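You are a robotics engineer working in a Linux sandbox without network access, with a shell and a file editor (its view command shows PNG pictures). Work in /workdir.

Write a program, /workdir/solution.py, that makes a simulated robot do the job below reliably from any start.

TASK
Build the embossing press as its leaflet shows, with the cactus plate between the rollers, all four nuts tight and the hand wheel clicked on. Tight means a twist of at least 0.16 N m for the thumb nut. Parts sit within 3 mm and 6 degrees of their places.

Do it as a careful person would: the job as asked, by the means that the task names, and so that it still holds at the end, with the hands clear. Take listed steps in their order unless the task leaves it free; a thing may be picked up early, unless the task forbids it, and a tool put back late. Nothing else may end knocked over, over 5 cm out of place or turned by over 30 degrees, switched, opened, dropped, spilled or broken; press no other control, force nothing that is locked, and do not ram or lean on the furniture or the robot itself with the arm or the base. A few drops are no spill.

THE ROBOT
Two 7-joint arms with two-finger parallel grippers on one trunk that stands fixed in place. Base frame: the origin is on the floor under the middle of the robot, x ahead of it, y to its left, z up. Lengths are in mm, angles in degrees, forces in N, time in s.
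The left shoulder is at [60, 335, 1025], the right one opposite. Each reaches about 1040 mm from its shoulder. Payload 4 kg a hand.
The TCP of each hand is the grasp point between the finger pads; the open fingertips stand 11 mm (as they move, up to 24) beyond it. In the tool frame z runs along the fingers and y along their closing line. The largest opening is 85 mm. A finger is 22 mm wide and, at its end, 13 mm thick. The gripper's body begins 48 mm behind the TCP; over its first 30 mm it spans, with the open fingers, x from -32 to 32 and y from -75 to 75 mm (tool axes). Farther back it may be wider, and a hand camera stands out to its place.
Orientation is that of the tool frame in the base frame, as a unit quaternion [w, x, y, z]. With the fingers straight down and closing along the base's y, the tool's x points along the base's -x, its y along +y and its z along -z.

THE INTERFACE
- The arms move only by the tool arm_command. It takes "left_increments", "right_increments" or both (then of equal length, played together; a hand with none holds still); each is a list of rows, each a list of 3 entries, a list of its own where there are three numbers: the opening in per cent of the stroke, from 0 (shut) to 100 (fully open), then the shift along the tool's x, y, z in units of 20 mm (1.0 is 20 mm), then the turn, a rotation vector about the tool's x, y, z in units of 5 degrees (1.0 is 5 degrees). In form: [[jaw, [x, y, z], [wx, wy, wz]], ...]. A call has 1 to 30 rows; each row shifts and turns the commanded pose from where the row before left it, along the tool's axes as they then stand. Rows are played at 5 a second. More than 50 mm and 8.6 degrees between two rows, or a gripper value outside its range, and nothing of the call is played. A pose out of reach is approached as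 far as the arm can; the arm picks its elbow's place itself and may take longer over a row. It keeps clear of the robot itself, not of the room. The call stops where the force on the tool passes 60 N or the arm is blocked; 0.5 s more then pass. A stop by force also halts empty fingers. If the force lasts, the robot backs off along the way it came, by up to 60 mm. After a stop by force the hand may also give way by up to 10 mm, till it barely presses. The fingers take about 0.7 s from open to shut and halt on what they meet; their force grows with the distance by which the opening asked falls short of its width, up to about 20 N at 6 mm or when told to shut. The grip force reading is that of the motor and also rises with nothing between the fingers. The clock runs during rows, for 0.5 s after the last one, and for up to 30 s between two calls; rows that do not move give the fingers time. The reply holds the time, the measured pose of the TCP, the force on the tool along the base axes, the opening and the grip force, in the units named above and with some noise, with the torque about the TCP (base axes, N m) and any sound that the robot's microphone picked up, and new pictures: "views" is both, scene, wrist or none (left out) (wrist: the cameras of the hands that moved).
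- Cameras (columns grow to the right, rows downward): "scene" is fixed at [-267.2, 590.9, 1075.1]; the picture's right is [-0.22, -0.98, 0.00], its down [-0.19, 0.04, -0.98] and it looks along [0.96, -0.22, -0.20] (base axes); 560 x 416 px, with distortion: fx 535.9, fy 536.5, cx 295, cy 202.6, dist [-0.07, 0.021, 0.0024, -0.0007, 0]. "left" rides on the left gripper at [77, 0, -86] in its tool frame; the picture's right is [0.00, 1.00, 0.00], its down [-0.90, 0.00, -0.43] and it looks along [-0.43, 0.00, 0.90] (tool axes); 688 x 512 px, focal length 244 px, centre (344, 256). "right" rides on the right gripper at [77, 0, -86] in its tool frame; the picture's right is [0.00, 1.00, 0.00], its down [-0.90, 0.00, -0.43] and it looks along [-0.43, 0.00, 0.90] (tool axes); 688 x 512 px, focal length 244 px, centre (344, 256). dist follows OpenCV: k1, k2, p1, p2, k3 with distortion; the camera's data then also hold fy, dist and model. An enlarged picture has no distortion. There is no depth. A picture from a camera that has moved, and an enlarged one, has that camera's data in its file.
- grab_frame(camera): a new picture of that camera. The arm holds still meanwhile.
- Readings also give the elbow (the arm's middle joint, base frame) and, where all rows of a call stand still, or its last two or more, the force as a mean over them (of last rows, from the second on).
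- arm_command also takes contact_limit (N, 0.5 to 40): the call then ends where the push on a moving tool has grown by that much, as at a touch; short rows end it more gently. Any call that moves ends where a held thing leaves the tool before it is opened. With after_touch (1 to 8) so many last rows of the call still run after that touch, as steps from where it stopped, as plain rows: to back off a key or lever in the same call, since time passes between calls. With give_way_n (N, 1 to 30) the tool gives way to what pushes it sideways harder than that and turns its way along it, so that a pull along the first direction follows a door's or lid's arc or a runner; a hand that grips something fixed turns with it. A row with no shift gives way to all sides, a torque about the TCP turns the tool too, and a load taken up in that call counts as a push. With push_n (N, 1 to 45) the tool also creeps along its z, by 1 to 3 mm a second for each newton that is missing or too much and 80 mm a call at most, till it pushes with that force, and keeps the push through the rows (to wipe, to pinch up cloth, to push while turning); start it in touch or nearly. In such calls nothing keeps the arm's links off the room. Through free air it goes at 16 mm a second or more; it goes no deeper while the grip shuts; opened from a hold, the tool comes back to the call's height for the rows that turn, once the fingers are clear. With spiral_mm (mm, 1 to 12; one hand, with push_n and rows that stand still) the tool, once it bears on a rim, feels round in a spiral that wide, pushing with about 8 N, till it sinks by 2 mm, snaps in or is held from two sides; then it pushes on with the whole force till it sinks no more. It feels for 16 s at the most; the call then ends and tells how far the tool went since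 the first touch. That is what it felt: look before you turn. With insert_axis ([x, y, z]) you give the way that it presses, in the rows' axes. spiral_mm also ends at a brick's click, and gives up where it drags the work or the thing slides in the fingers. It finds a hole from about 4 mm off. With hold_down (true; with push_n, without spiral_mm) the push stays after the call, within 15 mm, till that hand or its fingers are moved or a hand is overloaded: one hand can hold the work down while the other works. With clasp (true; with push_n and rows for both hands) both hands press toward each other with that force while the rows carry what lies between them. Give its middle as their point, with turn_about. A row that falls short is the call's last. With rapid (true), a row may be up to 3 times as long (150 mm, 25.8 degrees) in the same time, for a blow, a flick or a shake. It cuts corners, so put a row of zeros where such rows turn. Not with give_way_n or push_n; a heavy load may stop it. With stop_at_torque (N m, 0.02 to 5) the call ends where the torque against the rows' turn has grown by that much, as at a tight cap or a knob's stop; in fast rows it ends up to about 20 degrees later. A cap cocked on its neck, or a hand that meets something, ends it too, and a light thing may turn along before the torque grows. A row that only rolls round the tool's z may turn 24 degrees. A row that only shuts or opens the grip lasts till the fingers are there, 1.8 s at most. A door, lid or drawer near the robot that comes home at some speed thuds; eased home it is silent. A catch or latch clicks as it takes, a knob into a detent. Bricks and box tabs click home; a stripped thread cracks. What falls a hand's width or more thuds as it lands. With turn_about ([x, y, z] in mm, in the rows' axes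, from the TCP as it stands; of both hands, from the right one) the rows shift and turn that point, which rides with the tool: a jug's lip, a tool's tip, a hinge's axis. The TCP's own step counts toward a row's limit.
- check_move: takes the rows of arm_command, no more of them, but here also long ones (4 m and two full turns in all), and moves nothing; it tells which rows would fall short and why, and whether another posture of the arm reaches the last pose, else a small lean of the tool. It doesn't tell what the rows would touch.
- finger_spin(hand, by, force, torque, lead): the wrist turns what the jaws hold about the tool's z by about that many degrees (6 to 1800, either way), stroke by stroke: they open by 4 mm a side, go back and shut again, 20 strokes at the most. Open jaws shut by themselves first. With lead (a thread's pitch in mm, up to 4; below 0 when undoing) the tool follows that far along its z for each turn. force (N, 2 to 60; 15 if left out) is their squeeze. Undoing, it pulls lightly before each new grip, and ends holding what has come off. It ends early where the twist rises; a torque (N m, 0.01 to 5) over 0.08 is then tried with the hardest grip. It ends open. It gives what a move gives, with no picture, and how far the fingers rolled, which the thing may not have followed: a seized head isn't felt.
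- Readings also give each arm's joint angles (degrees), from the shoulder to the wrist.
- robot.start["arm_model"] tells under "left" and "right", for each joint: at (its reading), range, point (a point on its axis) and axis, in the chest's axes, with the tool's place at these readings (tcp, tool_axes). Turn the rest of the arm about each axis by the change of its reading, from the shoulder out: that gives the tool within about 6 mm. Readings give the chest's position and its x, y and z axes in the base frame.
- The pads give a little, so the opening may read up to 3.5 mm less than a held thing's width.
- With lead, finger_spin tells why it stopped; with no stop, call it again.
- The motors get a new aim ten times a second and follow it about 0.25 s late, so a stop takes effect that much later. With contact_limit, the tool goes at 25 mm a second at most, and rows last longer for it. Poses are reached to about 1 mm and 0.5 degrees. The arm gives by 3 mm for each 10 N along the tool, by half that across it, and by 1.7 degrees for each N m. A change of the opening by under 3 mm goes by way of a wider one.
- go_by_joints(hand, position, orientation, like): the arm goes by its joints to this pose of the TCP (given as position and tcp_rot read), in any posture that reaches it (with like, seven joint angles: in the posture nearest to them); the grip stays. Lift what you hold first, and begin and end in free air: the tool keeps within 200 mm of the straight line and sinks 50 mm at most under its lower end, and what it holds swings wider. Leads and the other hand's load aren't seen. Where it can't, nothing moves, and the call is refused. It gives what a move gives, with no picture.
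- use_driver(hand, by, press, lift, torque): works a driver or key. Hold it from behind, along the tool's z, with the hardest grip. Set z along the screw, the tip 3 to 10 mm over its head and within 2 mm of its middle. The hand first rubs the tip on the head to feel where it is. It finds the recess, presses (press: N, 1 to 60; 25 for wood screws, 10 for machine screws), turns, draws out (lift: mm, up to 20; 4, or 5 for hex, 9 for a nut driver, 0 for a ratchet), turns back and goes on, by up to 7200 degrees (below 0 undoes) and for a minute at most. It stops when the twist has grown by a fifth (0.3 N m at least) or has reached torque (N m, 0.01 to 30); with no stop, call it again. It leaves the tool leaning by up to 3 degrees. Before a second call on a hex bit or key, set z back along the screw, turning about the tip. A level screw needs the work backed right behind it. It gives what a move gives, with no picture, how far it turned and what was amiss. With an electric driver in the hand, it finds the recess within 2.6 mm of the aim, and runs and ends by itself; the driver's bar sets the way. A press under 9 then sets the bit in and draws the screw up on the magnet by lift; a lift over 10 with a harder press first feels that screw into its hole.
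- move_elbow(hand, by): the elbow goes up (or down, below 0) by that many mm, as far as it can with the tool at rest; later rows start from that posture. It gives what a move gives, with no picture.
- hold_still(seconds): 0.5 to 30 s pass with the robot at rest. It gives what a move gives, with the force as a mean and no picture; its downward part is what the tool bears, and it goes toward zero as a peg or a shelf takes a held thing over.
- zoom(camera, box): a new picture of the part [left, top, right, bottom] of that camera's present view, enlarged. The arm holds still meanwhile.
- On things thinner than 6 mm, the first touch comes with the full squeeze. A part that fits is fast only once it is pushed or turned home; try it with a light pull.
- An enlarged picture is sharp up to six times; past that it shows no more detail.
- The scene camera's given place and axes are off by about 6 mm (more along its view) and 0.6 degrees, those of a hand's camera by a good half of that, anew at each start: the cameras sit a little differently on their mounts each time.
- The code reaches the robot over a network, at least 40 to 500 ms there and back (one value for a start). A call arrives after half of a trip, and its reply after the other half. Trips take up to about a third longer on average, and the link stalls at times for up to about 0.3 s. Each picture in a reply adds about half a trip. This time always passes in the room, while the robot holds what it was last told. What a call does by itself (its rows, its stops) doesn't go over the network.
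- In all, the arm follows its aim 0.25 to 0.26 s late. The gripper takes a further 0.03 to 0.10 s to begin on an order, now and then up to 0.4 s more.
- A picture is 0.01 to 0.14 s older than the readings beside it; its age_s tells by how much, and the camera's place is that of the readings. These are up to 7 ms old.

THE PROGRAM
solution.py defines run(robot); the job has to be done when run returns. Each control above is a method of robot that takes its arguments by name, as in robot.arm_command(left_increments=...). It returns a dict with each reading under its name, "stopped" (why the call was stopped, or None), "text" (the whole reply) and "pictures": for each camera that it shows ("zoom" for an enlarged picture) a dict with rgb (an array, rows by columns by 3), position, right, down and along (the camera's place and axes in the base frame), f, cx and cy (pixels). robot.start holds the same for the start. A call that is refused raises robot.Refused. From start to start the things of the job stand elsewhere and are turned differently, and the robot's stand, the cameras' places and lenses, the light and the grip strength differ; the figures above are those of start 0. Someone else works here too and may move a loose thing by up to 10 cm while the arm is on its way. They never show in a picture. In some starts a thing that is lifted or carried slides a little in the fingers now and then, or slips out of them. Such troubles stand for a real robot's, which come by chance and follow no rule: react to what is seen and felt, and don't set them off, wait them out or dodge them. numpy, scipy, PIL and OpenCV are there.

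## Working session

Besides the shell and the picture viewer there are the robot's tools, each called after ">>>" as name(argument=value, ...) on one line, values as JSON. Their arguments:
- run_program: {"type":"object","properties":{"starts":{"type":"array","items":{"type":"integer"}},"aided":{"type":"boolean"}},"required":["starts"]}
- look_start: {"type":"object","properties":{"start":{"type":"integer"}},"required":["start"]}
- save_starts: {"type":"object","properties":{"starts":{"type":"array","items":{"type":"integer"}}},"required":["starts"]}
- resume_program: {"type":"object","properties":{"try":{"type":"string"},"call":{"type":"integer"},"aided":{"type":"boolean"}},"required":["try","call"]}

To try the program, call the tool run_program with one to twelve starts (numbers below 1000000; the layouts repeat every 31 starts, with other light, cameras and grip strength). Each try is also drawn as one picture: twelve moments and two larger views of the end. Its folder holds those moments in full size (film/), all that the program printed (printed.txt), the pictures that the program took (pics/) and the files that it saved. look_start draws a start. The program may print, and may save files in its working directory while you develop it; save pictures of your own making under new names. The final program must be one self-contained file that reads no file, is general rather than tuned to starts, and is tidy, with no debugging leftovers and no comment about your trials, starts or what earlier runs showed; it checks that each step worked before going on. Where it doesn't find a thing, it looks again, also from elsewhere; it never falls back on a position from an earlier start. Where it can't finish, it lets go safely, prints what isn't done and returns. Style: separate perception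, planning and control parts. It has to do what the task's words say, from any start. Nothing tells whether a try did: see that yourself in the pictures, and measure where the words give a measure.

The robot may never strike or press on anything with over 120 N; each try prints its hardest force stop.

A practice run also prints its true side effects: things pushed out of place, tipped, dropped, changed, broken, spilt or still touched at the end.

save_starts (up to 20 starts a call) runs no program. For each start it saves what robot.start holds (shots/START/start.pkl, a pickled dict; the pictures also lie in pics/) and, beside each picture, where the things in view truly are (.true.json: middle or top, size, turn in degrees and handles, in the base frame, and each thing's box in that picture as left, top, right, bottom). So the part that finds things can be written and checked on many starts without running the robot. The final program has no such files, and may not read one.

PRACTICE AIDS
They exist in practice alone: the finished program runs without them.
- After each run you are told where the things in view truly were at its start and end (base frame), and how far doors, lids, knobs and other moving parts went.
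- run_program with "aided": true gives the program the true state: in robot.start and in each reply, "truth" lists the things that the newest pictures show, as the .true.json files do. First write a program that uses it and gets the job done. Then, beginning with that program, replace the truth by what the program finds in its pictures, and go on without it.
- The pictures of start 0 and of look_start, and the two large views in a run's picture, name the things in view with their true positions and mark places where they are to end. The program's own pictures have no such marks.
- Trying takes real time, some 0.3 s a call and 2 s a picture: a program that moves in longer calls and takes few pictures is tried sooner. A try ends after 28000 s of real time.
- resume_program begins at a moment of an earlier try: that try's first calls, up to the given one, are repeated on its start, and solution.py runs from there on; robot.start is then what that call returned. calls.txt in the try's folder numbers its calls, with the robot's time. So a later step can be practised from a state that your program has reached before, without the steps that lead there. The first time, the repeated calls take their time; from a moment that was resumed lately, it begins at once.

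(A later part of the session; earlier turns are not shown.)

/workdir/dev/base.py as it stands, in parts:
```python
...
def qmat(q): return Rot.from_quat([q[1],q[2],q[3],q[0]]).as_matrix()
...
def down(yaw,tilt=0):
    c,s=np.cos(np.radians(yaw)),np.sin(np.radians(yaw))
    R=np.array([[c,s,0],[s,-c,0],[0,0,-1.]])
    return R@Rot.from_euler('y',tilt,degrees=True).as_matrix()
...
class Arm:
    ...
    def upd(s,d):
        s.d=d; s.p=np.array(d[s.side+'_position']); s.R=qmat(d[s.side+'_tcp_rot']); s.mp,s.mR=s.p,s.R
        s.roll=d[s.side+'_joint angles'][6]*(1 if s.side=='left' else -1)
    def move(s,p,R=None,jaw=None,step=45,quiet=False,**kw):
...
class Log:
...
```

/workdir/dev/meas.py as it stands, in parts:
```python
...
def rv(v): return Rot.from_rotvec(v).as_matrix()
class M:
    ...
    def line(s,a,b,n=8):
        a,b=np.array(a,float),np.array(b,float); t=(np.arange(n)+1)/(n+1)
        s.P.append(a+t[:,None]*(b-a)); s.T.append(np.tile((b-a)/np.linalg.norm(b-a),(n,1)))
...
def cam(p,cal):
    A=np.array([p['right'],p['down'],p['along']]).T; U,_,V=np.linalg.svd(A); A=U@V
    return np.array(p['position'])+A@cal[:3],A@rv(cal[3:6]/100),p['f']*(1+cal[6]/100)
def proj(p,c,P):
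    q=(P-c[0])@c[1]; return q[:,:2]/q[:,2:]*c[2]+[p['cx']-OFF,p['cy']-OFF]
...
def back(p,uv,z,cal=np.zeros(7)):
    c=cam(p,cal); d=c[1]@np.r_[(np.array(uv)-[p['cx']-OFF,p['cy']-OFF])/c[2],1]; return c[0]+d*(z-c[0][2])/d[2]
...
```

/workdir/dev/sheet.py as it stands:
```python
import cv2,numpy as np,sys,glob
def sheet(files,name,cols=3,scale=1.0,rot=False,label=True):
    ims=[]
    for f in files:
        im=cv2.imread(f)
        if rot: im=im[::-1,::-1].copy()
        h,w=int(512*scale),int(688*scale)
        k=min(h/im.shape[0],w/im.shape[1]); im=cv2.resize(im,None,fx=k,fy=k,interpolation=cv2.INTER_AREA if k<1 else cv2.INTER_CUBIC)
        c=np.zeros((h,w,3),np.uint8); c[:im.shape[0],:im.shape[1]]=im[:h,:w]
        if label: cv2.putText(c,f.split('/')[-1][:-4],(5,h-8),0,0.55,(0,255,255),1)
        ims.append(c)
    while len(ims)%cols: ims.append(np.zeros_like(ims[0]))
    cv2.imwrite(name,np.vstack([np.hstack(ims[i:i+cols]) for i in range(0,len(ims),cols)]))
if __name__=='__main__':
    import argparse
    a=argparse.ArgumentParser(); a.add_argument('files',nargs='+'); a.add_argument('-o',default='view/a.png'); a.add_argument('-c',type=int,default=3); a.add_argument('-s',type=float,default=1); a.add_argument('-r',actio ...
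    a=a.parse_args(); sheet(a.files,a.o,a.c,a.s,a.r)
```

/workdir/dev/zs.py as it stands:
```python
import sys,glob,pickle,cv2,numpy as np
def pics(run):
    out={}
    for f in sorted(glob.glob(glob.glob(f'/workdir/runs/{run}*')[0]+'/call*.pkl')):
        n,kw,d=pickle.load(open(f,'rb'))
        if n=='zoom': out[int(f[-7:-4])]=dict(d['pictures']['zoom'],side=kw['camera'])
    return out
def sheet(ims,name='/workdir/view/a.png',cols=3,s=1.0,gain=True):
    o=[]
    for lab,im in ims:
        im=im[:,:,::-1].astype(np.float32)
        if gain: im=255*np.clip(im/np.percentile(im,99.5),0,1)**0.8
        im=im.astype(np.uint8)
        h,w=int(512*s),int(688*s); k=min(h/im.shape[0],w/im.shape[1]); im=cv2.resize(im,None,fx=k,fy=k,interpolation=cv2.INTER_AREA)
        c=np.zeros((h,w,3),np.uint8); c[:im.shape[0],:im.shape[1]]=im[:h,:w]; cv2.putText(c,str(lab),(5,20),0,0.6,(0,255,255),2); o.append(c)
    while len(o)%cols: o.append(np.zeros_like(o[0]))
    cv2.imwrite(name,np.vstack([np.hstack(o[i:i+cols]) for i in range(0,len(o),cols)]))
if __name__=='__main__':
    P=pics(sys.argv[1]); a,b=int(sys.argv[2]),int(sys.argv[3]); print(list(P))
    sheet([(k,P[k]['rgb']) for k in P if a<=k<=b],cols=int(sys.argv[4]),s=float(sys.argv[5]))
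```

View /workdir/view/a.png

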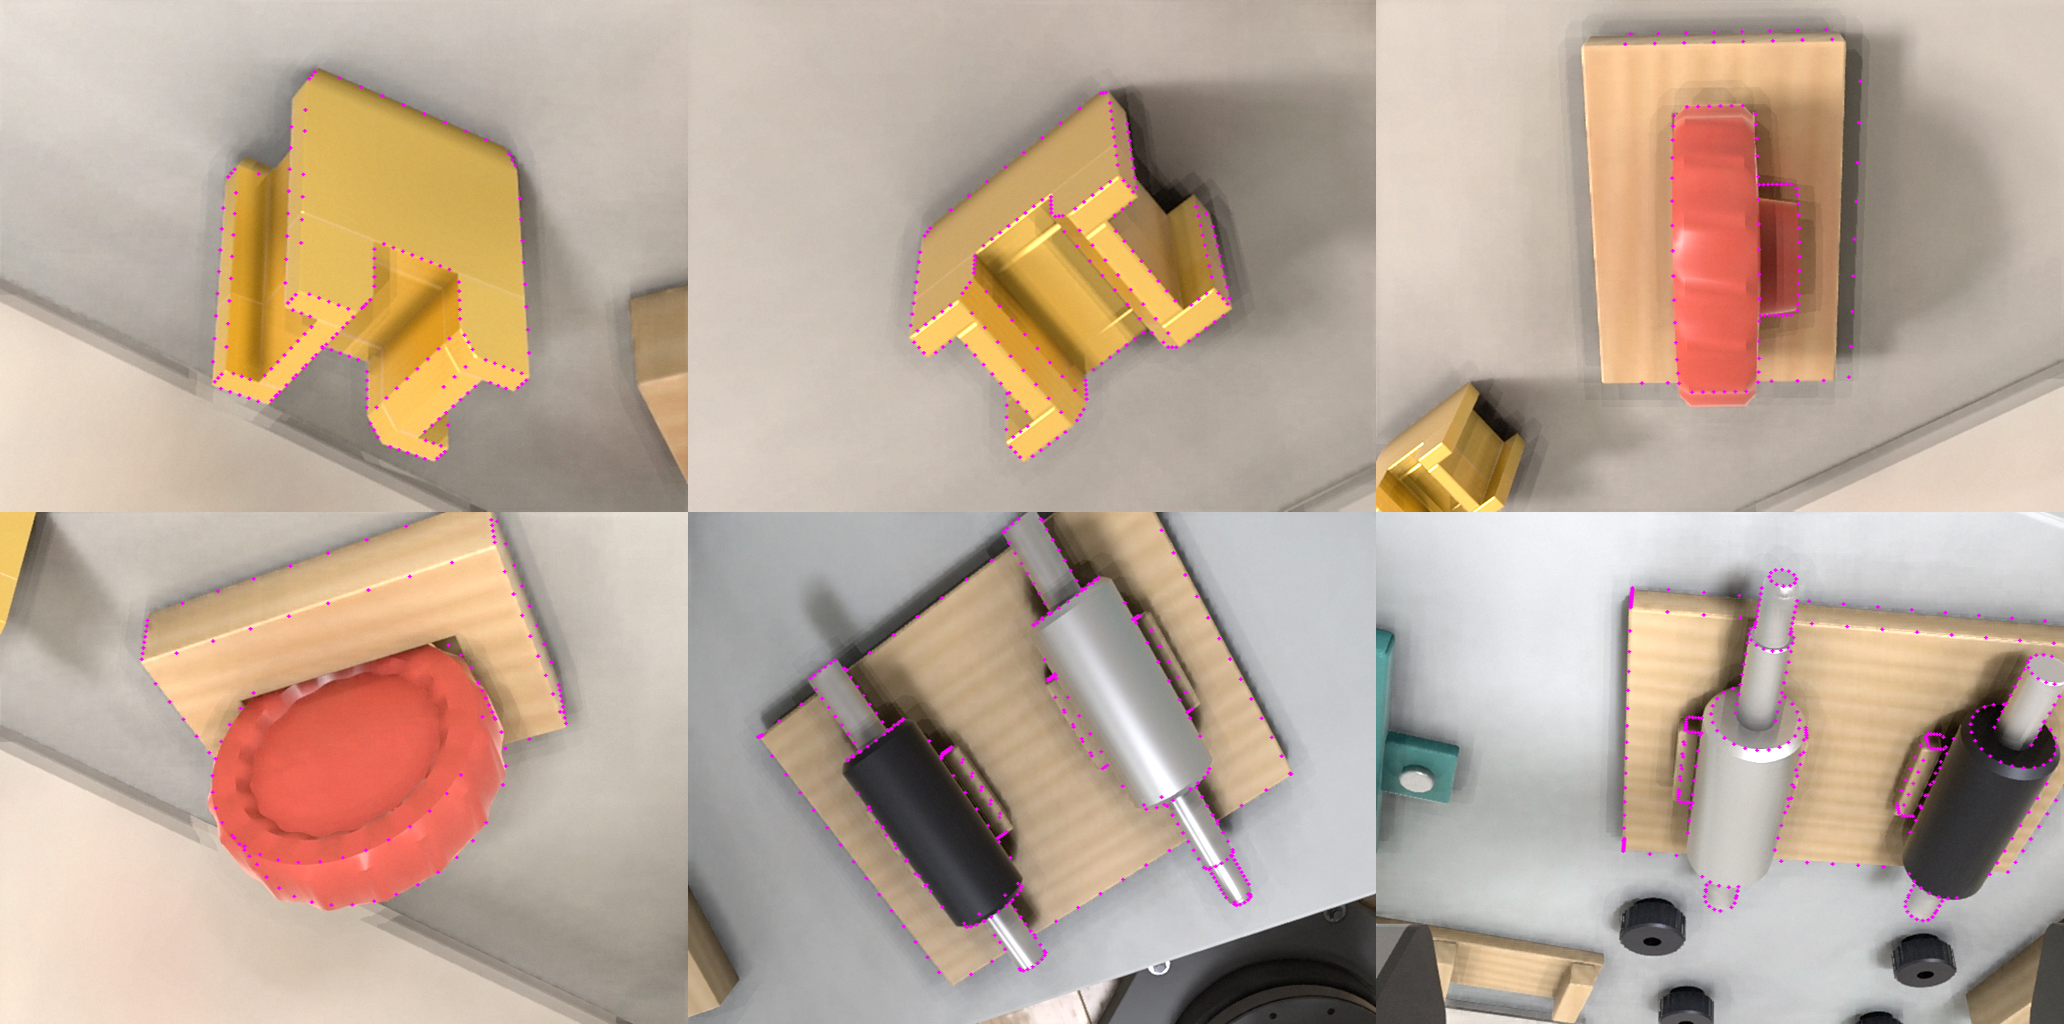

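```bash
cd /workdir; cat > /tmp/w.py <<'E'
import sys,pickle,json; sys.path.insert(0,'/workdir/dev')
from meas import *
d=pickle.load(open('runs/007_start2/call000.pkl','rb'))[2]; p=d['pictures']['right']
fp=pickle.load(open('/tmp/fpar4.pkl','rb')); cal=np.array([fp['rc%d'%i] for i in range(6)]+[0])
for n,uv,z in (('tablecorner',(277,190),740),('back corner',(298,391),740),('front',(600,191),740),('leaf',(372,334),740),('leaf',(571,334),740),('floor/wall',(318,130),0),('floor/wall',(316,20),0),('skirt',(321,170),0)): print(n,back(p,uv,z,cal).round())
m=d['arm_model']['right']
def fk(q):
    T=np.eye(4); pts=[]
    for i in range(7):
        P=np.array(m['point'][i]); pts.append(T[:3,:3]@P+T[:3,3]+[0,0,1025]); R=rv(np.array(m['axis'][i])*np.radians(q[i]-m['at'][i])); E=np.eye(4); E[:3,:3]=R; E[:3,3]=P-R@P; T=T@E
    return np.round(pts+[T[:3,:3]@m['tcp']+T[:3,3]+[0,0,1025]])
for i in (38,39,41,43,47):
    n,kw,e=pickle.load(open(f'runs/007_start2/call{i:03d}.pkl','rb')); print(i,e['right_position'],e['stopped']); print(fk(e['right_joint angles'])[3:].tolist())
E
python3 /tmp/w.py; python3 dev/sheet.py runs/007_start2/film/0[4567]* -c 2 -o view/a.png
```

```text
tablecorner [ 500. -494.  740.]
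back corner [1003. -498.  740.]
front [499.  34. 740.]
leaf [ 810. -321.  740.]
leaf [805. 113. 740.]
floor/wall [ 396. -497.    0.]
floor/wall [  47. -489.    0.]
skirt [ 555. -490.    0.]
38 [629.1, -412.8, 932.4] stopped in row 25 (right hand): the arm was blocked (forearm on something outside); the commanded pose is now the measured one
[[391.0, -399.0, 1276.0], [596.0, -424.0, 1247.0], [699.0, -440.0, 1232.0], [661.0, -425.0, 1070.0], [629.0, -413.0, 932.0]]
39 [633.8, -413.7, 906.2] stopped in row 3 (right hand): the arm was blocked (forearm on something outside); the commanded pose is now the measured one
[[395.0, -397.0, 1270.0], [598.0, -424.0, 1230.0], [701.0, -440.0, 1209.0], [666.0, -426.0, 1046.0], [636.0, -414.0, 908.0]]
41 [584.0, -441.5, 883.0] stopped in row 9 (right hand): the arm was blocked (forearm on something outside); the commanded pose is now the measured one
[[311.0, -426.0, 1349.0], [492.0, -433.0, 1245.0], [584.0, -440.0, 1192.0], [584.0, -440.0, 1025.0], [584.0, -440.0, 883.0]]
43 [544.7, -398.7, 848.8] None
[[281.0, -344.0, 1383.0], [400.0, -312.0, 1215.0], [461.0, -298.0, 1129.0], [506.0, -352.0, 977.0], [545.0, -398.0, 849.0]]
47 [658.5, -436.6, 888.9] None
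[[364.0, -420.0, 1301.0], [561.0, -432.0, 1233.0], [661.0, -441.0, 1198.0], [659.0, -439.0, 1031.0], [658.0, -438.0, 889.0]]
```

View /workdir/view/a.png

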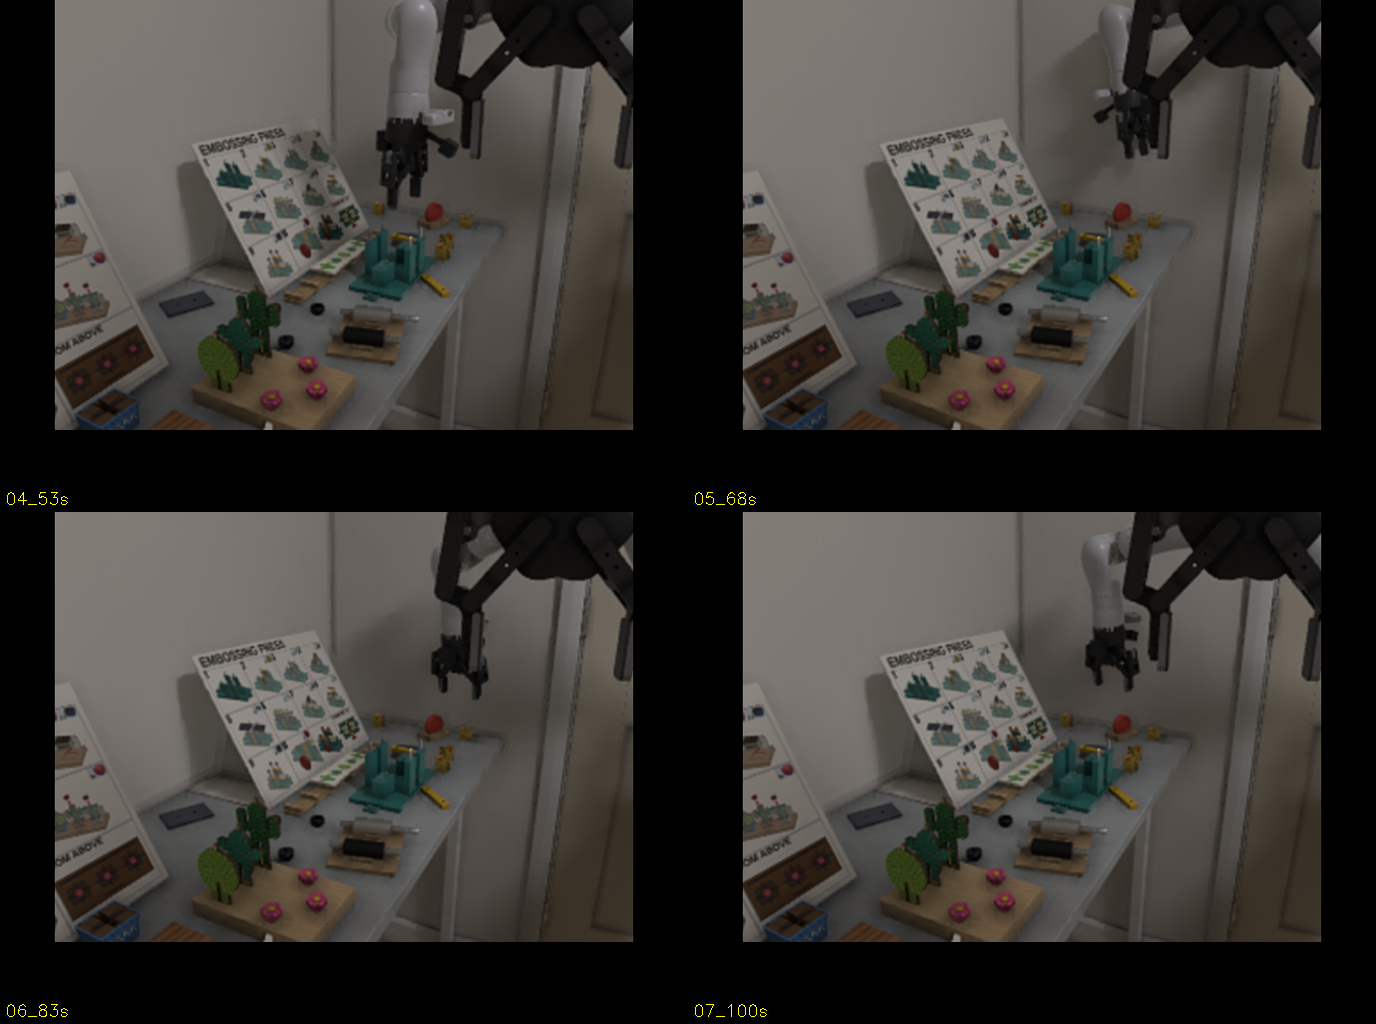

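```bash
cd /workdir; cat dev/base.py > solution.py; cat >> solution.py <<'E'
def run(robot):
    robot=Log(robot)
    L=Arm(robot,'left'); A=Arm(robot,'right'); out=open('out.txt','a')
    L.move([450,250,1080],down(90))
    A.move([480,-200,1000],down(0))
    R=down(90,-85)
    L.move([480,100,1010],R)
    Z=lambda j:[[j,[0,0,0],[0,0,0]]]
    for yaw in (0,-90,90):
        A.move([480,-200,1000],down(yaw))
        for j in ((100,30) if yaw!=90 else (70,)):
            A.upd(robot.arm_command(right_increments=Z(j)*4)); A.jaw=j
            robot.grab_frame(camera='right')
            robot.zoom(camera='left',box=[190,40,498,270])
    for j in (0,10,20,30,40,50,60,70,80,90,100):
        d=robot.arm_command(right_increments=Z(j)); print(j,d['right_finger_gap'],d['right_gripper_force'],d['t'],file=out)
E
```

```text
(no output)
```

>>> run_program(starts=[2])

```text
start 2: the program ran to its end; ended at 55 s after 33 calls; force stops 0; side effects: none; picture: runs/010_start2/film.png
truly, at the start (base frame, mm): brass bearing block middle [584.0, -446.0, 756.0], turned -171.0 degrees; brass bearing block middle [587.0, -288.0, 756.0], turned -115.0 degrees; brass bearing block middle [576.0, -223.0, 756.0], turned -27.0 degrees; brass bearing block middle [824.0, -444.0, 756.0], turned 160.0 degrees; steel roller middle [583.0, 94.0, 761.0], turned -76.0 degrees; black roller middle [576.0, 160.0, 761.0], turned -76.0 degrees; cactus embossing plate middle [750.0, -100.0, 759.0], turned -90.0 degrees; feed table middle [909.0, 178.0, 743.0], turned -116.0 degrees; yellow cap bar middle [672.0, -269.0, 751.0], turned 172.0 degrees; feed table middle [686.0, -284.0, 743.0], turned -77.0 degrees; yellow cap bar middle [547.0, -82.0, 745.0], turned 137.0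 degrees; thumb nut middle [682.0, 207.0, 747.0], turned 5.0 degrees; thumb nut middle [756.0, 133.0, 747.0], turned -21.0 degrees; thumb nut middle [751.0, 224.0, 747.0], turned -4.0 degrees; thumb nut middle [692.0, 99.0, 747.0], turned 12.0 degrees; red hand wheel middle [667.0, -429.0, 771.0], turned -117.0 degrees
truly, at the end (base frame, mm): brass bearing block middle [584.0, -446.0, 756.0], turned -171.0 degrees; brass bearing block middle [587.0, -288.0, 756.0], turned -115.0 degrees; brass bearing block middle [576.0, -223.0, 756.0], turned -27.0 degrees; brass bearing block middle [824.0, -444.0, 756.0], turned 160.0 degrees; steel roller middle [583.0, 94.0, 761.0], turned -76.0 degrees; black roller middle [576.0, 160.0, 761.0], turned -76.0 degrees; cactus embossing plate middle [750.0, -100.0, 759.0], turned -90.0 degrees; feed table middle [909.0, 178.0, 743.0], turned -116.0 degrees; yellow cap bar middle [672.0, -269.0, 751.0], turned 172.0 degrees; feed table middle [686.0, -284.0, 743.0], turned -77.0 degrees; yellow cap bar middle [547.0, -82.0, 745.0], turned 137.0 degrees; thumb nut middle [682.0, 207.0, 747.0], turned 5.0 degrees; thumb nut middle [756.0, 133.0, 747.0], turned -21.0 degrees; thumb nut middle [751.0, 224.0, 747.0], turned -4.0 degrees; thumb nut middle [692.0, 99.0, 747.0], turned 12.0 degrees; red hand wheel middle [667.0, -429.0, 771.0], turned -117.0 degrees
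```

```bash
cd /workdir; cat runs/010_start2/out.txt; cat > /tmp/gr.py <<'E'
import sys,pickle,glob; sys.path.insert(0,'/workdir/dev')
from meas import *
from base import qmat
cal=np.array([-0.84,1.01,-2.54,.88,-.04,1.17,0])
ims=[]
for f in sorted(glob.glob('runs/010_start2/call*.pkl')):
    n,kw,d=pickle.load(open(f,'rb'))
    if 'right_position' in d: last=d
    if n=='zoom':
        p=d['pictures']['zoom']; R=qmat(last['right_tcp_rot']); t=np.array(last['right_position']); c=cam(p,cal)
        ax=0 if abs(R[0,0])>.7 else 1
        g,z=np.meshgrid(np.arange(-120,120,1/2.8),np.arange(-200,40,1/2.8)); P=np.zeros((g.size,3)); P[:,ax]=g.ravel(); P[:,2]=z.ravel()
        uv=proj(p,c,P@R.T+t).astype(np.float32); im=cv2.remap(p['rgb'],uv[:,0].reshape(g.shape),uv[:,1].reshape(g.shape),1)
        im=(255*np.clip(im/130,0,1)**.55).astype(np.uint8)
        for k in range(-120,121,20):
            u=int((k+120)*2.8); cv2.line(im,(u,0),(u,700),(255,0,0) if k else (0,0,255),1); cv2.putText(im,str(k),(u+2,665),0,.4,(0,0,255),1)
        for k in range(-200,41,20):
            u=int((k+200)*2.8); cv2.line(im,(0,u),(700,u),(255,0,0) if k else (0,0,255),1); cv2.putText(im,str(k),(2,u-2),0,.4,(0,0,255),1)
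        print(last['right_finger_gap'],ax,(R.T@(c[0]-t)).round()); ims.append(im[...,::-1])
cv2.imwrite('view/a.png',np.vstack([np.hstack(ims[:2]),np.hstack(ims[2:4])]))
E
python3 /tmp/gr.py
```

```text
left [ 450.  250. 1080.] err [-1.4 -2.   0.9] 0.23 [ 541.   81. -102.] -93.0 
right [ 480. -200. 1000.] err [-0.9  1.1  1.2] 0.36 [525.  69.  18.] 12.6 
left [ 480.  100. 1010.] err [ 0.2  1.3 -0.4] 0.44 [427.  89. -24.] -22.3 
right [ 480. -200. 1000.] err [-0.2 -2.1  1.4] 0.47 [525.  69.  18.] 12.9 
right [ 480. -200. 1000.] err [ 0.6 -0.2 -0.7] 0.23 [525.  69. 108.] 95.4 
right [ 480. -200. 1000.] err [ 1.9  2.  -0.4] 0.42 [525.  69. -72.] -71.0 
0 0.0 15.9 42.2
10 7.8 0.1 43.6
20 16.6 0.0 44.8
30 26.0 0.1 46.0
40 34.2 0.1 47.2
50 42.6 0.0 48.4
60 51.0 0.0 49.6
70 59.9 0.0 51.1
80 68.1 0.0 52.4
90 77.3 0.0 53.6
100 85.4 0.1 54.8
85.2 0 [  -4. -398.   65.]
25.7 0 [  -4. -398.   65.]
85.4 1 [-399.   -0.   65.]
25.4 1 [-399.   -0.   65.]
59.8 1 [395.  -2.  60.]
```

View /workdir/view/a.png

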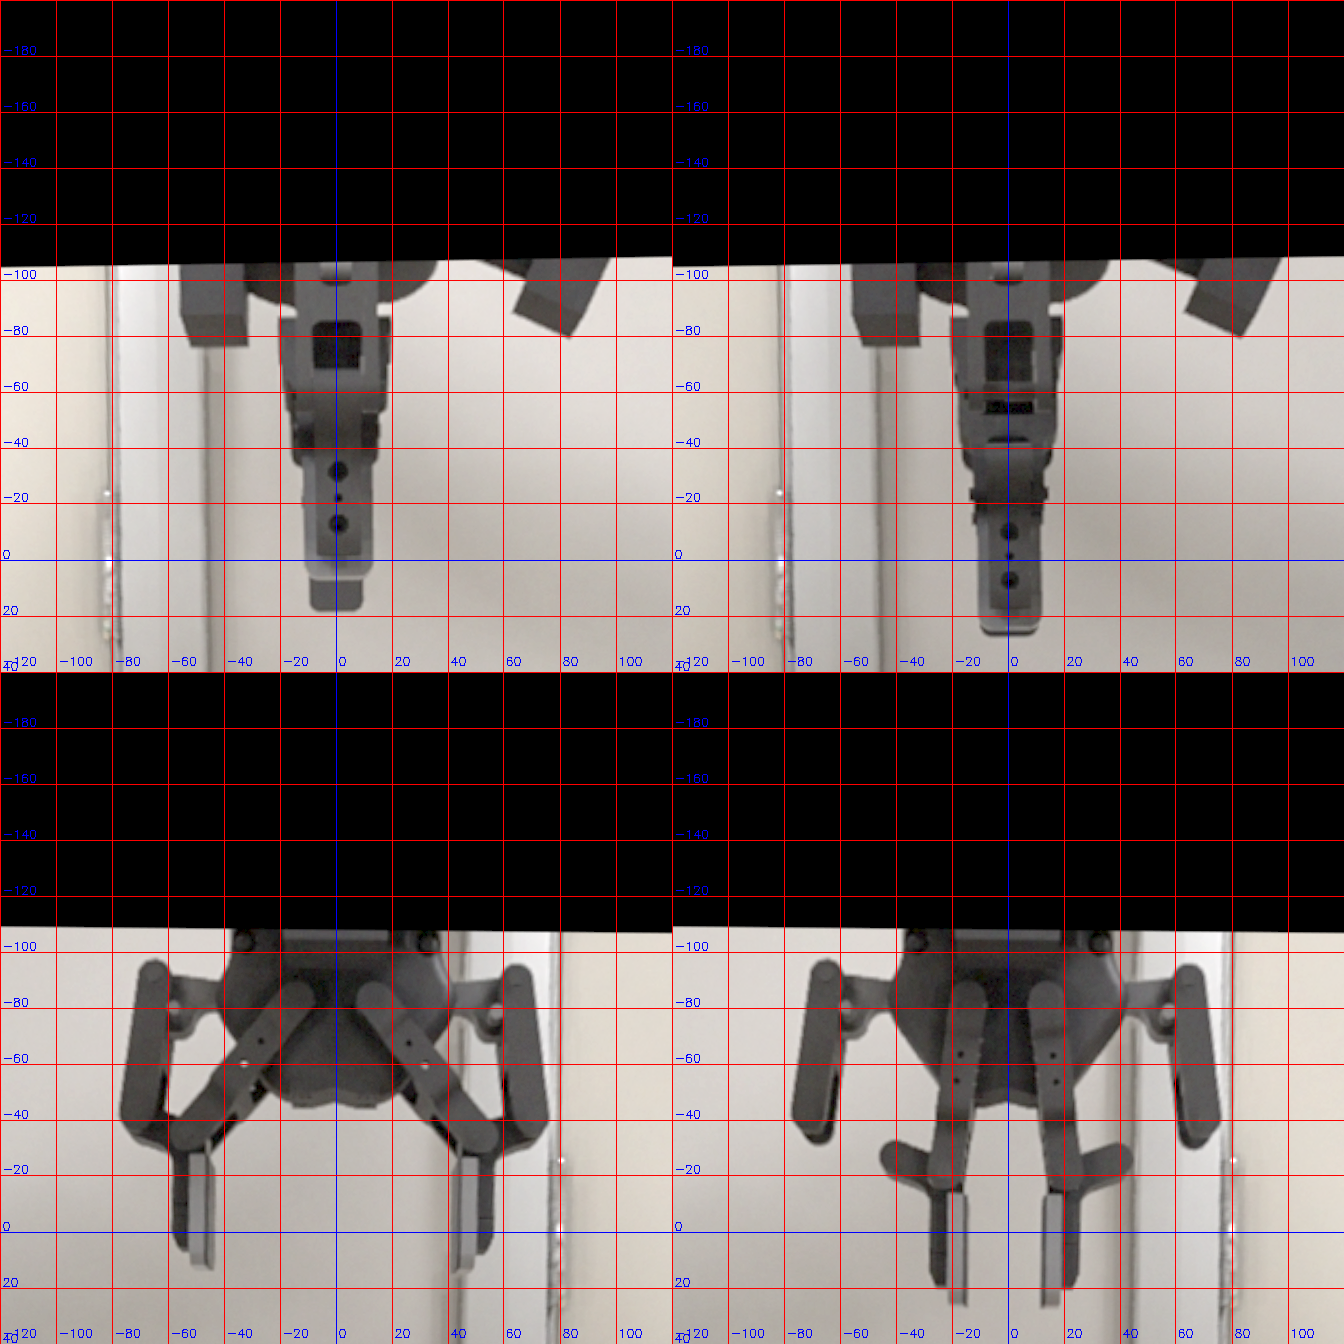

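```bash
cd /workdir; ls; ls runs; cat dev/base.py; cat dev/meas.py; cat dev/zs.py; cat /tmp/lay.py
```

```text
dev
pics
runs
shots
solution.py
start0
view
002_start1
004_start2
005_start2
006_start2
007_start2
008_start2
009_start2
010_start2
import numpy as np, cv2, pickle, os, json, time
from scipy.spatial.transform import Rotation as Rot
def qmat(q): return Rot.from_quat([q[1],q[2],q[3],q[0]]).as_matrix()
def rz(a): return Rot.from_euler('z',a,degrees=True).as_matrix()
def down(yaw,tilt=0):
    c,s=np.cos(np.radians(yaw)),np.sin(np.radians(yaw))
    R=np.array([[c,s,0],[s,-c,0],[0,0,-1.]])
    return R@Rot.from_euler('y',tilt,degrees=True).as_matrix()
SH={'left':np.array([60,335,1025.]),'right':np.array([60,-335,1025.])}
def posture(side,p,R):
    w=p-309.5*R[:,2]-SH[side]; d=np.linalg.norm(w)
    a=(421**2-314.4**2+d*d)/(2*d); h=np.sqrt(max(421**2-a*a,0)); u=w/d
    n=np.array([0,0,1.])-u*u[2]; n/=np.linalg.norm(n); e=a*u+h*n; f=(w-e)/np.linalg.norm(w-e)
    bend=np.degrees(np.arccos(f@R[:,2])); roll=-np.degrees(np.arctan2(f@R[:,1],f@R[:,0]))
    return d,bend,roll
class Arm:
    def __init__(s,robot,side):
        s.r=robot; s.side=side; s.jaw=100; s.upd(robot.start)
    def upd(s,d):
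        s.d=d; s.p=np.array(d[s.side+'_position']); s.R=qmat(d[s.side+'_tcp_rot']); s.mp,s.mR=s.p,s.R
        s.roll=d[s.side+'_joint angles'][6]*(1 if s.side=='left' else -1)
    def move(s,p,R=None,jaw=None,step=45,quiet=False,**kw):
        if R is None: R=s.R
        if jaw is not None: s.jaw=jaw
        p=np.array(p,float)
        ax=np.cross(s.R[:,2],R[:,2]); an=np.arctan2(np.linalg.norm(ax),s.R[:,2]@R[:,2]); sw=ax/(np.linalg.norm(ax)+1e-12)*an
        M=(Rot.from_rotvec(sw).as_matrix()@s.R).T@R; tw=np.degrees(np.arctan2(M[1,0],M[0,0]))
        want=posture(s.side,p,R)[2]-s.roll
        if np.linalg.norm(p-s.p)>30 or abs(tw)>20: tw+=360*np.round((want-tw)/360)
        n=int(max(1,np.ceil(np.linalg.norm(p-s.p)/step),np.ceil(np.hypot(tw,np.degrees(an))/8)))
        Rs=[Rot.from_rotvec(sw*i/n).as_matrix()@s.R@rz(tw*i/n) for i in range(n+1)]
        rows=[[s.jaw,(Rs[i].T@(p-s.p)/n/20).tolist(),(Rot.from_matrix(Rs[i].T@Rs[i+1]).as_rotvec(degrees=True)/5).tolist()] for i in range(n)]
        for i in range(0,n,30):
            d=s.r.arm_command(**{s.side+'_increments':rows[i:i+30]},**kw)
        s.upd(d)
        if not quiet: print(s.side,np.round(p,1),'err',np.round(s.p-p,1),round(np.degrees(Rot.from_matrix(s.R.T@R).magnitude()),2),np.round(posture(s.side,p,R)),s.roll,d['stopped'] or '',file=open('out.txt','a'))
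        return d
class Log:
    def __init__(s,robot):
        s._r=robot; s.start=robot.start; s.Refused=robot.Refused; s._f=open('log.txt','w'); s._n=0; s._all=[]
        pickle.dump(('start',{},robot.start),open('call000.pkl','wb'))
    def __getattr__(s,name):
        def f(**kw):
            t=time.time(); d=getattr(s._r,name)(**kw); s._n+=1
            k={a:(b if 'increments' not in a else len(b)) for a,b in kw.items()}
            s._f.write(f'== {s._n} {name} {k} real {time.time()-t:.1f}\n{d["text"]}\n'); s._f.flush()
            pickle.dump((name,kw,d),open(f'call{s._n:03d}.pkl','wb'))
            return d
        return f
def zoom_at(robot,A,P,half):
    pos=A.mp+A.mR@np.array([77,0,-86.]); Rc=A.mR@np.array([[0,1,0],[-.9025,0,-.4307],[-.4307,0,.9025]]).T
    c=Rc.T@(np.array(P,float)-pos); u,v=344+244.3*c[0]/c[2],256+244.3*c[1]/c[2]; h=244.3*half/c[2]
    b=[max(0,u-h*1.34),max(0,v-h),min(688,u+h*1.34),min(512,v+h)]
    return robot.zoom(camera=A.side,box=[int(x) for x in b])
def look(robot,A,P,dist,yaw,tilt,half,ang=0):
    R=down(yaw,tilt)
    ax=R@np.array([-np.sin(np.radians(25.5-ang)),0,np.cos(np.radians(25.5-ang))])
    p=np.array(P,float)-dist*ax-R@np.array([77,0,-86.])
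    d,b,r=posture(A.side,p,R)
    if d>725 or b>112 or abs(r)>165:
        print('skip',P,yaw,tilt,d,b,r,file=open('out.txt','a')); return
    if np.linalg.norm(p-A.p)>120:
        A.move([A.p[0],A.p[1],max(A.p[2],930)]); A.move([p[0],p[1],max(p[2],930)],R)
    A.move(p,R)
    return zoom_at(robot,A,P,half)
import numpy as np, cv2, sys
sys.path.insert(0,'/workdir/dev')
from zs import pics, sheet
from scipy.spatial.transform import Rotation as Rot
def rv(v): return Rot.from_rotvec(v).as_matrix()
class M:
    def __init__(s): s.P=[]; s.T=[]; s.sol=[]; s.cyl=[]
    def line(s,a,b,n=8):
        a,b=np.array(a,float),np.array(b,float); t=(np.arange(n)+1)/(n+1)
        s.P.append(a+t[:,None]*(b-a)); s.T.append(np.tile((b-a)/np.linalg.norm(b-a),(n,1)))
    def solid(s,x,y,z):
        s.sol.append((np.vstack([np.eye(3),-np.eye(3)]),np.array([x[1],y[1],z[1],-x[0],-y[0],-z[0]],float)))
    def box(s,x,y,z,n=8,bottom=True):
        x,y,z=sorted(x),sorted(y),sorted(z); s.solid(x,y,z)
        for a in y:
            for b in z[0 if bottom else 1:]: s.line([x[0],a,b],[x[1],a,b],n)
        for a in x:
            for b in z[0 if bottom else 1:]: s.line([a,y[0],b],[a,y[1],b],n)
            for b in y: s.line([a,b,z[0]],[a,b,z[1]],n)
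    def circle(s,c,ax,r,n=16):
        e=np.eye(3); u,v=e[(ax+1)%3],e[(ax+2)%3]; t=np.arange(n)*2*np.pi/n
        s.P.append(np.array(c)+r*(np.cos(t)[:,None]*u+np.sin(t)[:,None]*v)); s.T.append(-np.sin(t)[:,None]*u+np.cos(t)[:,None]*v)
    def cylinder(s,c,ax,r,a,b,ends=(1,1),n=8,nc=16):
        e=np.eye(3); u,v,w=e[(ax+1)%3],e[(ax+2)%3],e[ax]; t=np.arange(16)*np.pi/8; c=np.array(c,float)
        N=np.vstack([np.cos(t)[:,None]*u+np.sin(t)[:,None]*v,w,-w]); s.sol.append((N,N@c+np.r_[np.full(16,r*.98),b,-a]))
        if ends[0]: s.circle(c+a*w,ax,r,nc)
        if ends[1]: s.circle(c+b*w,ax,r,nc)
        s.cyl.append((c+a*w,c+b*w,r,n))
    def samples(s,eye):
        P,T=list(s.P),list(s.T)
        for a,b,r,n in s.cyl:
            w=(b-a)/np.linalg.norm(b-a); e=eye-a; e=e-w*(e@w); d=np.linalg.norm(e); e/=d; k=r/d; t=(np.arange(n)+1)/(n+1)
            for sg in (1,-1):
                P.append(a+t[:,None]*(b-a)+r*(k*e+sg*np.sqrt(1-k*k)*np.cross(w,e))); T.append(np.tile(w,(n,1)))
        return np.vstack(P),np.vstack(T)
    def visible(s,P,eye,eps=.25):
        ok=np.ones(len(P),bool); D=eye-P
        for N,d in s.sol:
            num=d-eps-P@N.T; den=D@N.T+1e-12; t=num/den
            ok&=~(np.where(den<0,t,0).max(1)<np.where(den>0,t,1).min(1))
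        return ok
def cam(p,cal):
    A=np.array([p['right'],p['down'],p['along']]).T; U,_,V=np.linalg.svd(A); A=U@V
    return np.array(p['position'])+A@cal[:3],A@rv(cal[3:6]/100),p['f']*(1+cal[6]/100)
def proj(p,c,P):
    q=(P-c[0])@c[1]; return q[:,:2]/q[:,2:]*c[2]+[p['cx']-OFF,p['cy']-OFF]
OFF=0.5
def fit(build,par,free,views,ranges,poseV=False,show=None,verbose=True,sig={}):
    keys=list(free)
    for p in views:
        if 'L' not in p: p['L']=cv2.GaussianBlur(np.log(p['rgb'].astype(np.float32)+12),(0,0),0.8)
        p.setdefault('d',np.zeros(6))
    def geo(par,p,dv=None):
        m=build(par); R=Rot.from_euler('ZYX',[par['yaw'],par.get('pitch',0),par.get('rol',0)],degrees=True).as_matrix(); t=np.array([par['X'],par['Y'],par['Z']])
        cal=np.array([par.get(p['side'][0]+'c%d'%i,0) for i in range(7)],float); cal[:6]+=p['d'] if dv is None else dv
        c=cam(p,cal); eye=R.T@(c[0]-t); P,T=m.samples(eye)
        return m,eye,P,proj(p,c,P@R.T+t),proj(p,c,(P+T*.1)@R.T+t),c[2]/np.linalg.norm(c[0]-t)
    for rg in ranges:
        Js,rs,ws=[],[],[]; nv=len(views)*6*poseV
        for iv,p in enumerate(views):
            m,eye,P,uv,uv2,sc=geo(par,p); d=uv2-uv; ln=np.linalg.norm(d,axis=1); n=np.c_[-d[:,1],d[:,0]]/ln[:,None]
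            h,w=p['rgb'].shape[:2]; ok=m.visible(P,eye)&(uv[:,0]>5)&(uv[:,0]<w-5)&(uv[:,1]>5)&(uv[:,1]<h-5)&(ln>.03*sc)
            R=max(3,rg*sc); s=np.linspace(-R,R,41); g=(uv[:,None]+s[None,:,None]*n[:,None]).astype(np.float32)
            pr=cv2.remap(p['L'],g[...,0],g[...,1],cv2.INTER_LINEAR,borderMode=cv2.BORDER_REPLICATE)
            G=np.linalg.norm(np.gradient(pr,s,axis=1),axis=2); k=(G*np.exp(-(s/R)**2)).argmax(1); i=np.arange(len(k))
            for _ in range(3):
                k=np.clip(k,1,39); k=k+(G[i,k+1]>G[i,k])-(G[i,k-1]>G[i,k])*1
            ok&=(k>0)&(k<40); k=np.clip(k,1,39); a,b,c=G[i,k-1],G[i,k],G[i,k+1]
            r=s[k]+np.clip(.5*(a-c)/(a-2*b+c-1e-9),-1,1)*(s[1]-s[0]); ok&=b>.025
            J=np.zeros((len(P),len(keys)+nv))
            for j,kk in enumerate(keys):
                q=dict(par); q[kk]=q.get(kk,0)+.01; J[:,j]=((geo(q,p)[3]-uv)*n).sum(1)/.01
            if poseV:
                for j in range(6):
                    dv=p['d'].copy(); dv[j]+=.01; J[:,len(keys)+iv*6+j]=((geo(par,p,dv)[3]-uv)*n).sum(1)/.01
            Js.append(J[ok]/sc); rs.append(r[ok]/sc); ws.append(np.minimum(b[ok]/.15,1)); p['uv']=uv[ok]; p['hit']=(uv+n*r[:,None])[ok]; p['res']=r[ok]/sc
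        J,r,w0=np.vstack(Js),np.concatenate(rs),np.concatenate(ws); x=np.zeros(J.shape[1])
        pw=np.r_[[1/sig.get(k,10)**2 for k in keys],np.tile([1/.7**2]*3+[1/.06**2]*3,nv//6)]
        x0=np.r_[[par.get(k,0) if k in sig and k[1]=='c' else 0 for k in keys],np.concatenate([p['d'] for p in views])[:nv]]
        for _ in range(6):
            e=r-J@x; w=w0/(1+(e/(rg*.3))**2)/.4**2
            H=J.T@(J*w[:,None])+np.diag(pw); x=np.linalg.solve(H,J.T@(w*r)-pw*x0)
        for j,kk in enumerate(keys): par[kk]=par.get(kk,0)+x[j]
        if poseV:
            for iv,p in enumerate(views): p['d']=p['d']+x[len(keys)+iv*6:][:6]
    sd=np.sqrt(np.diag(np.linalg.inv(H)))
    if verbose: print(' '.join(f'{k}={par[k]:.2f}' for k in keys),'| med',np.round(np.median(abs(r)),3),len(r))
    if show:
        ims=[]
        for i in show:
            p=views[i]; im=p['rgb'].astype(np.float32); im=(255*np.clip(im/np.percentile(im,99.5),0,1)**.8).astype(np.uint8)
            for u in p['uv']: cv2.circle(im,tuple(np.round(u*16).astype(int)),16,(255,0,255),-1,cv2.LINE_AA,4)
            ims.append((i,im))
        sheet(ims,cols=min(3,len(ims)) if len(ims)!=4 else 2,gain=False)
    return par
def back(p,uv,z,cal=np.zeros(7)):
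    c=cam(p,cal); d=c[1]@np.r_[(np.array(uv)-[p['cx']-OFF,p['cy']-OFF])/c[2],1]; return c[0]+d*(z-c[0][2])/d[2]
def tri(obs,cal=np.zeros(7)):
    A=np.zeros((3,3)); b=np.zeros(3)
    for p,uv in obs:
        c=cam(p,cal); d=c[1]@np.r_[(np.array(uv)-[p['cx']-OFF,p['cy']-OFF])/c[2],1]; d/=np.linalg.norm(d); Q=np.eye(3)-np.outer(d,d); A+=Q; b+=Q@c[0]
    return np.linalg.solve(A,b)
import sys,glob,pickle,cv2,numpy as np
def pics(run):
    out={}
    for f in sorted(glob.glob(glob.glob(f'/workdir/runs/{run}*')[0]+'/call*.pkl')):
        n,kw,d=pickle.load(open(f,'rb'))
        if n=='zoom': out[int(f[-7:-4])]=dict(d['pictures']['zoom'],side=kw['camera'])
    return out
def sheet(ims,name='/workdir/view/a.png',cols=3,s=1.0,gain=True):
    o=[]
    for lab,im in ims:
        im=im[:,:,::-1].astype(np.float32)
        if gain: im=255*np.clip(im/np.percentile(im,99.5),0,1)**0.8
        im=im.astype(np.uint8)
        h,w=int(512*s),int(688*s); k=min(h/im.shape[0],w/im.shape[1]); im=cv2.resize(im,None,fx=k,fy=k,interpolation=cv2.INTER_AREA)
        c=np.zeros((h,w,3),np.uint8); c[:im.shape[0],:im.shape[1]]=im[:h,:w]; cv2.putText(c,str(lab),(5,20),0,0.6,(0,255,255),2); o.append(c)
    while len(o)%cols: o.append(np.zeros_like(o[0]))
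    cv2.imwrite(name,np.vstack([np.hstack(o[i:i+cols]) for i in range(0,len(o),cols)]))
if __name__=='__main__':
    P=pics(sys.argv[1]); a,b=int(sys.argv[2]),int(sys.argv[3]); print(list(P))
    sheet([(k,P[k]['rgb']) for k in P if a<=k<=b],cols=int(sys.argv[4]),s=float(sys.argv[5]))
import json,glob,pickle,sys
for s in map(int,sys.argv[1:]):
    th={}
    for c in ['scene','left','right']:
        for t in json.load(open(f'shots/{s}/pics/000_{c}.true.json'))['things']:
            th[(t['name'],tuple(t.get('centre',t.get('top',[]))))]=t
    d=pickle.load(open(f'shots/{s}/start.pkl','rb'))
    print('---',s,d['left_position'],d['right_position'],d['chest position'],d['pictures']['scene']['position'])
    for k in sorted(th):
        t=th[k]; print('  ',{a:b for a,b in t.items() if a!='box'})
```

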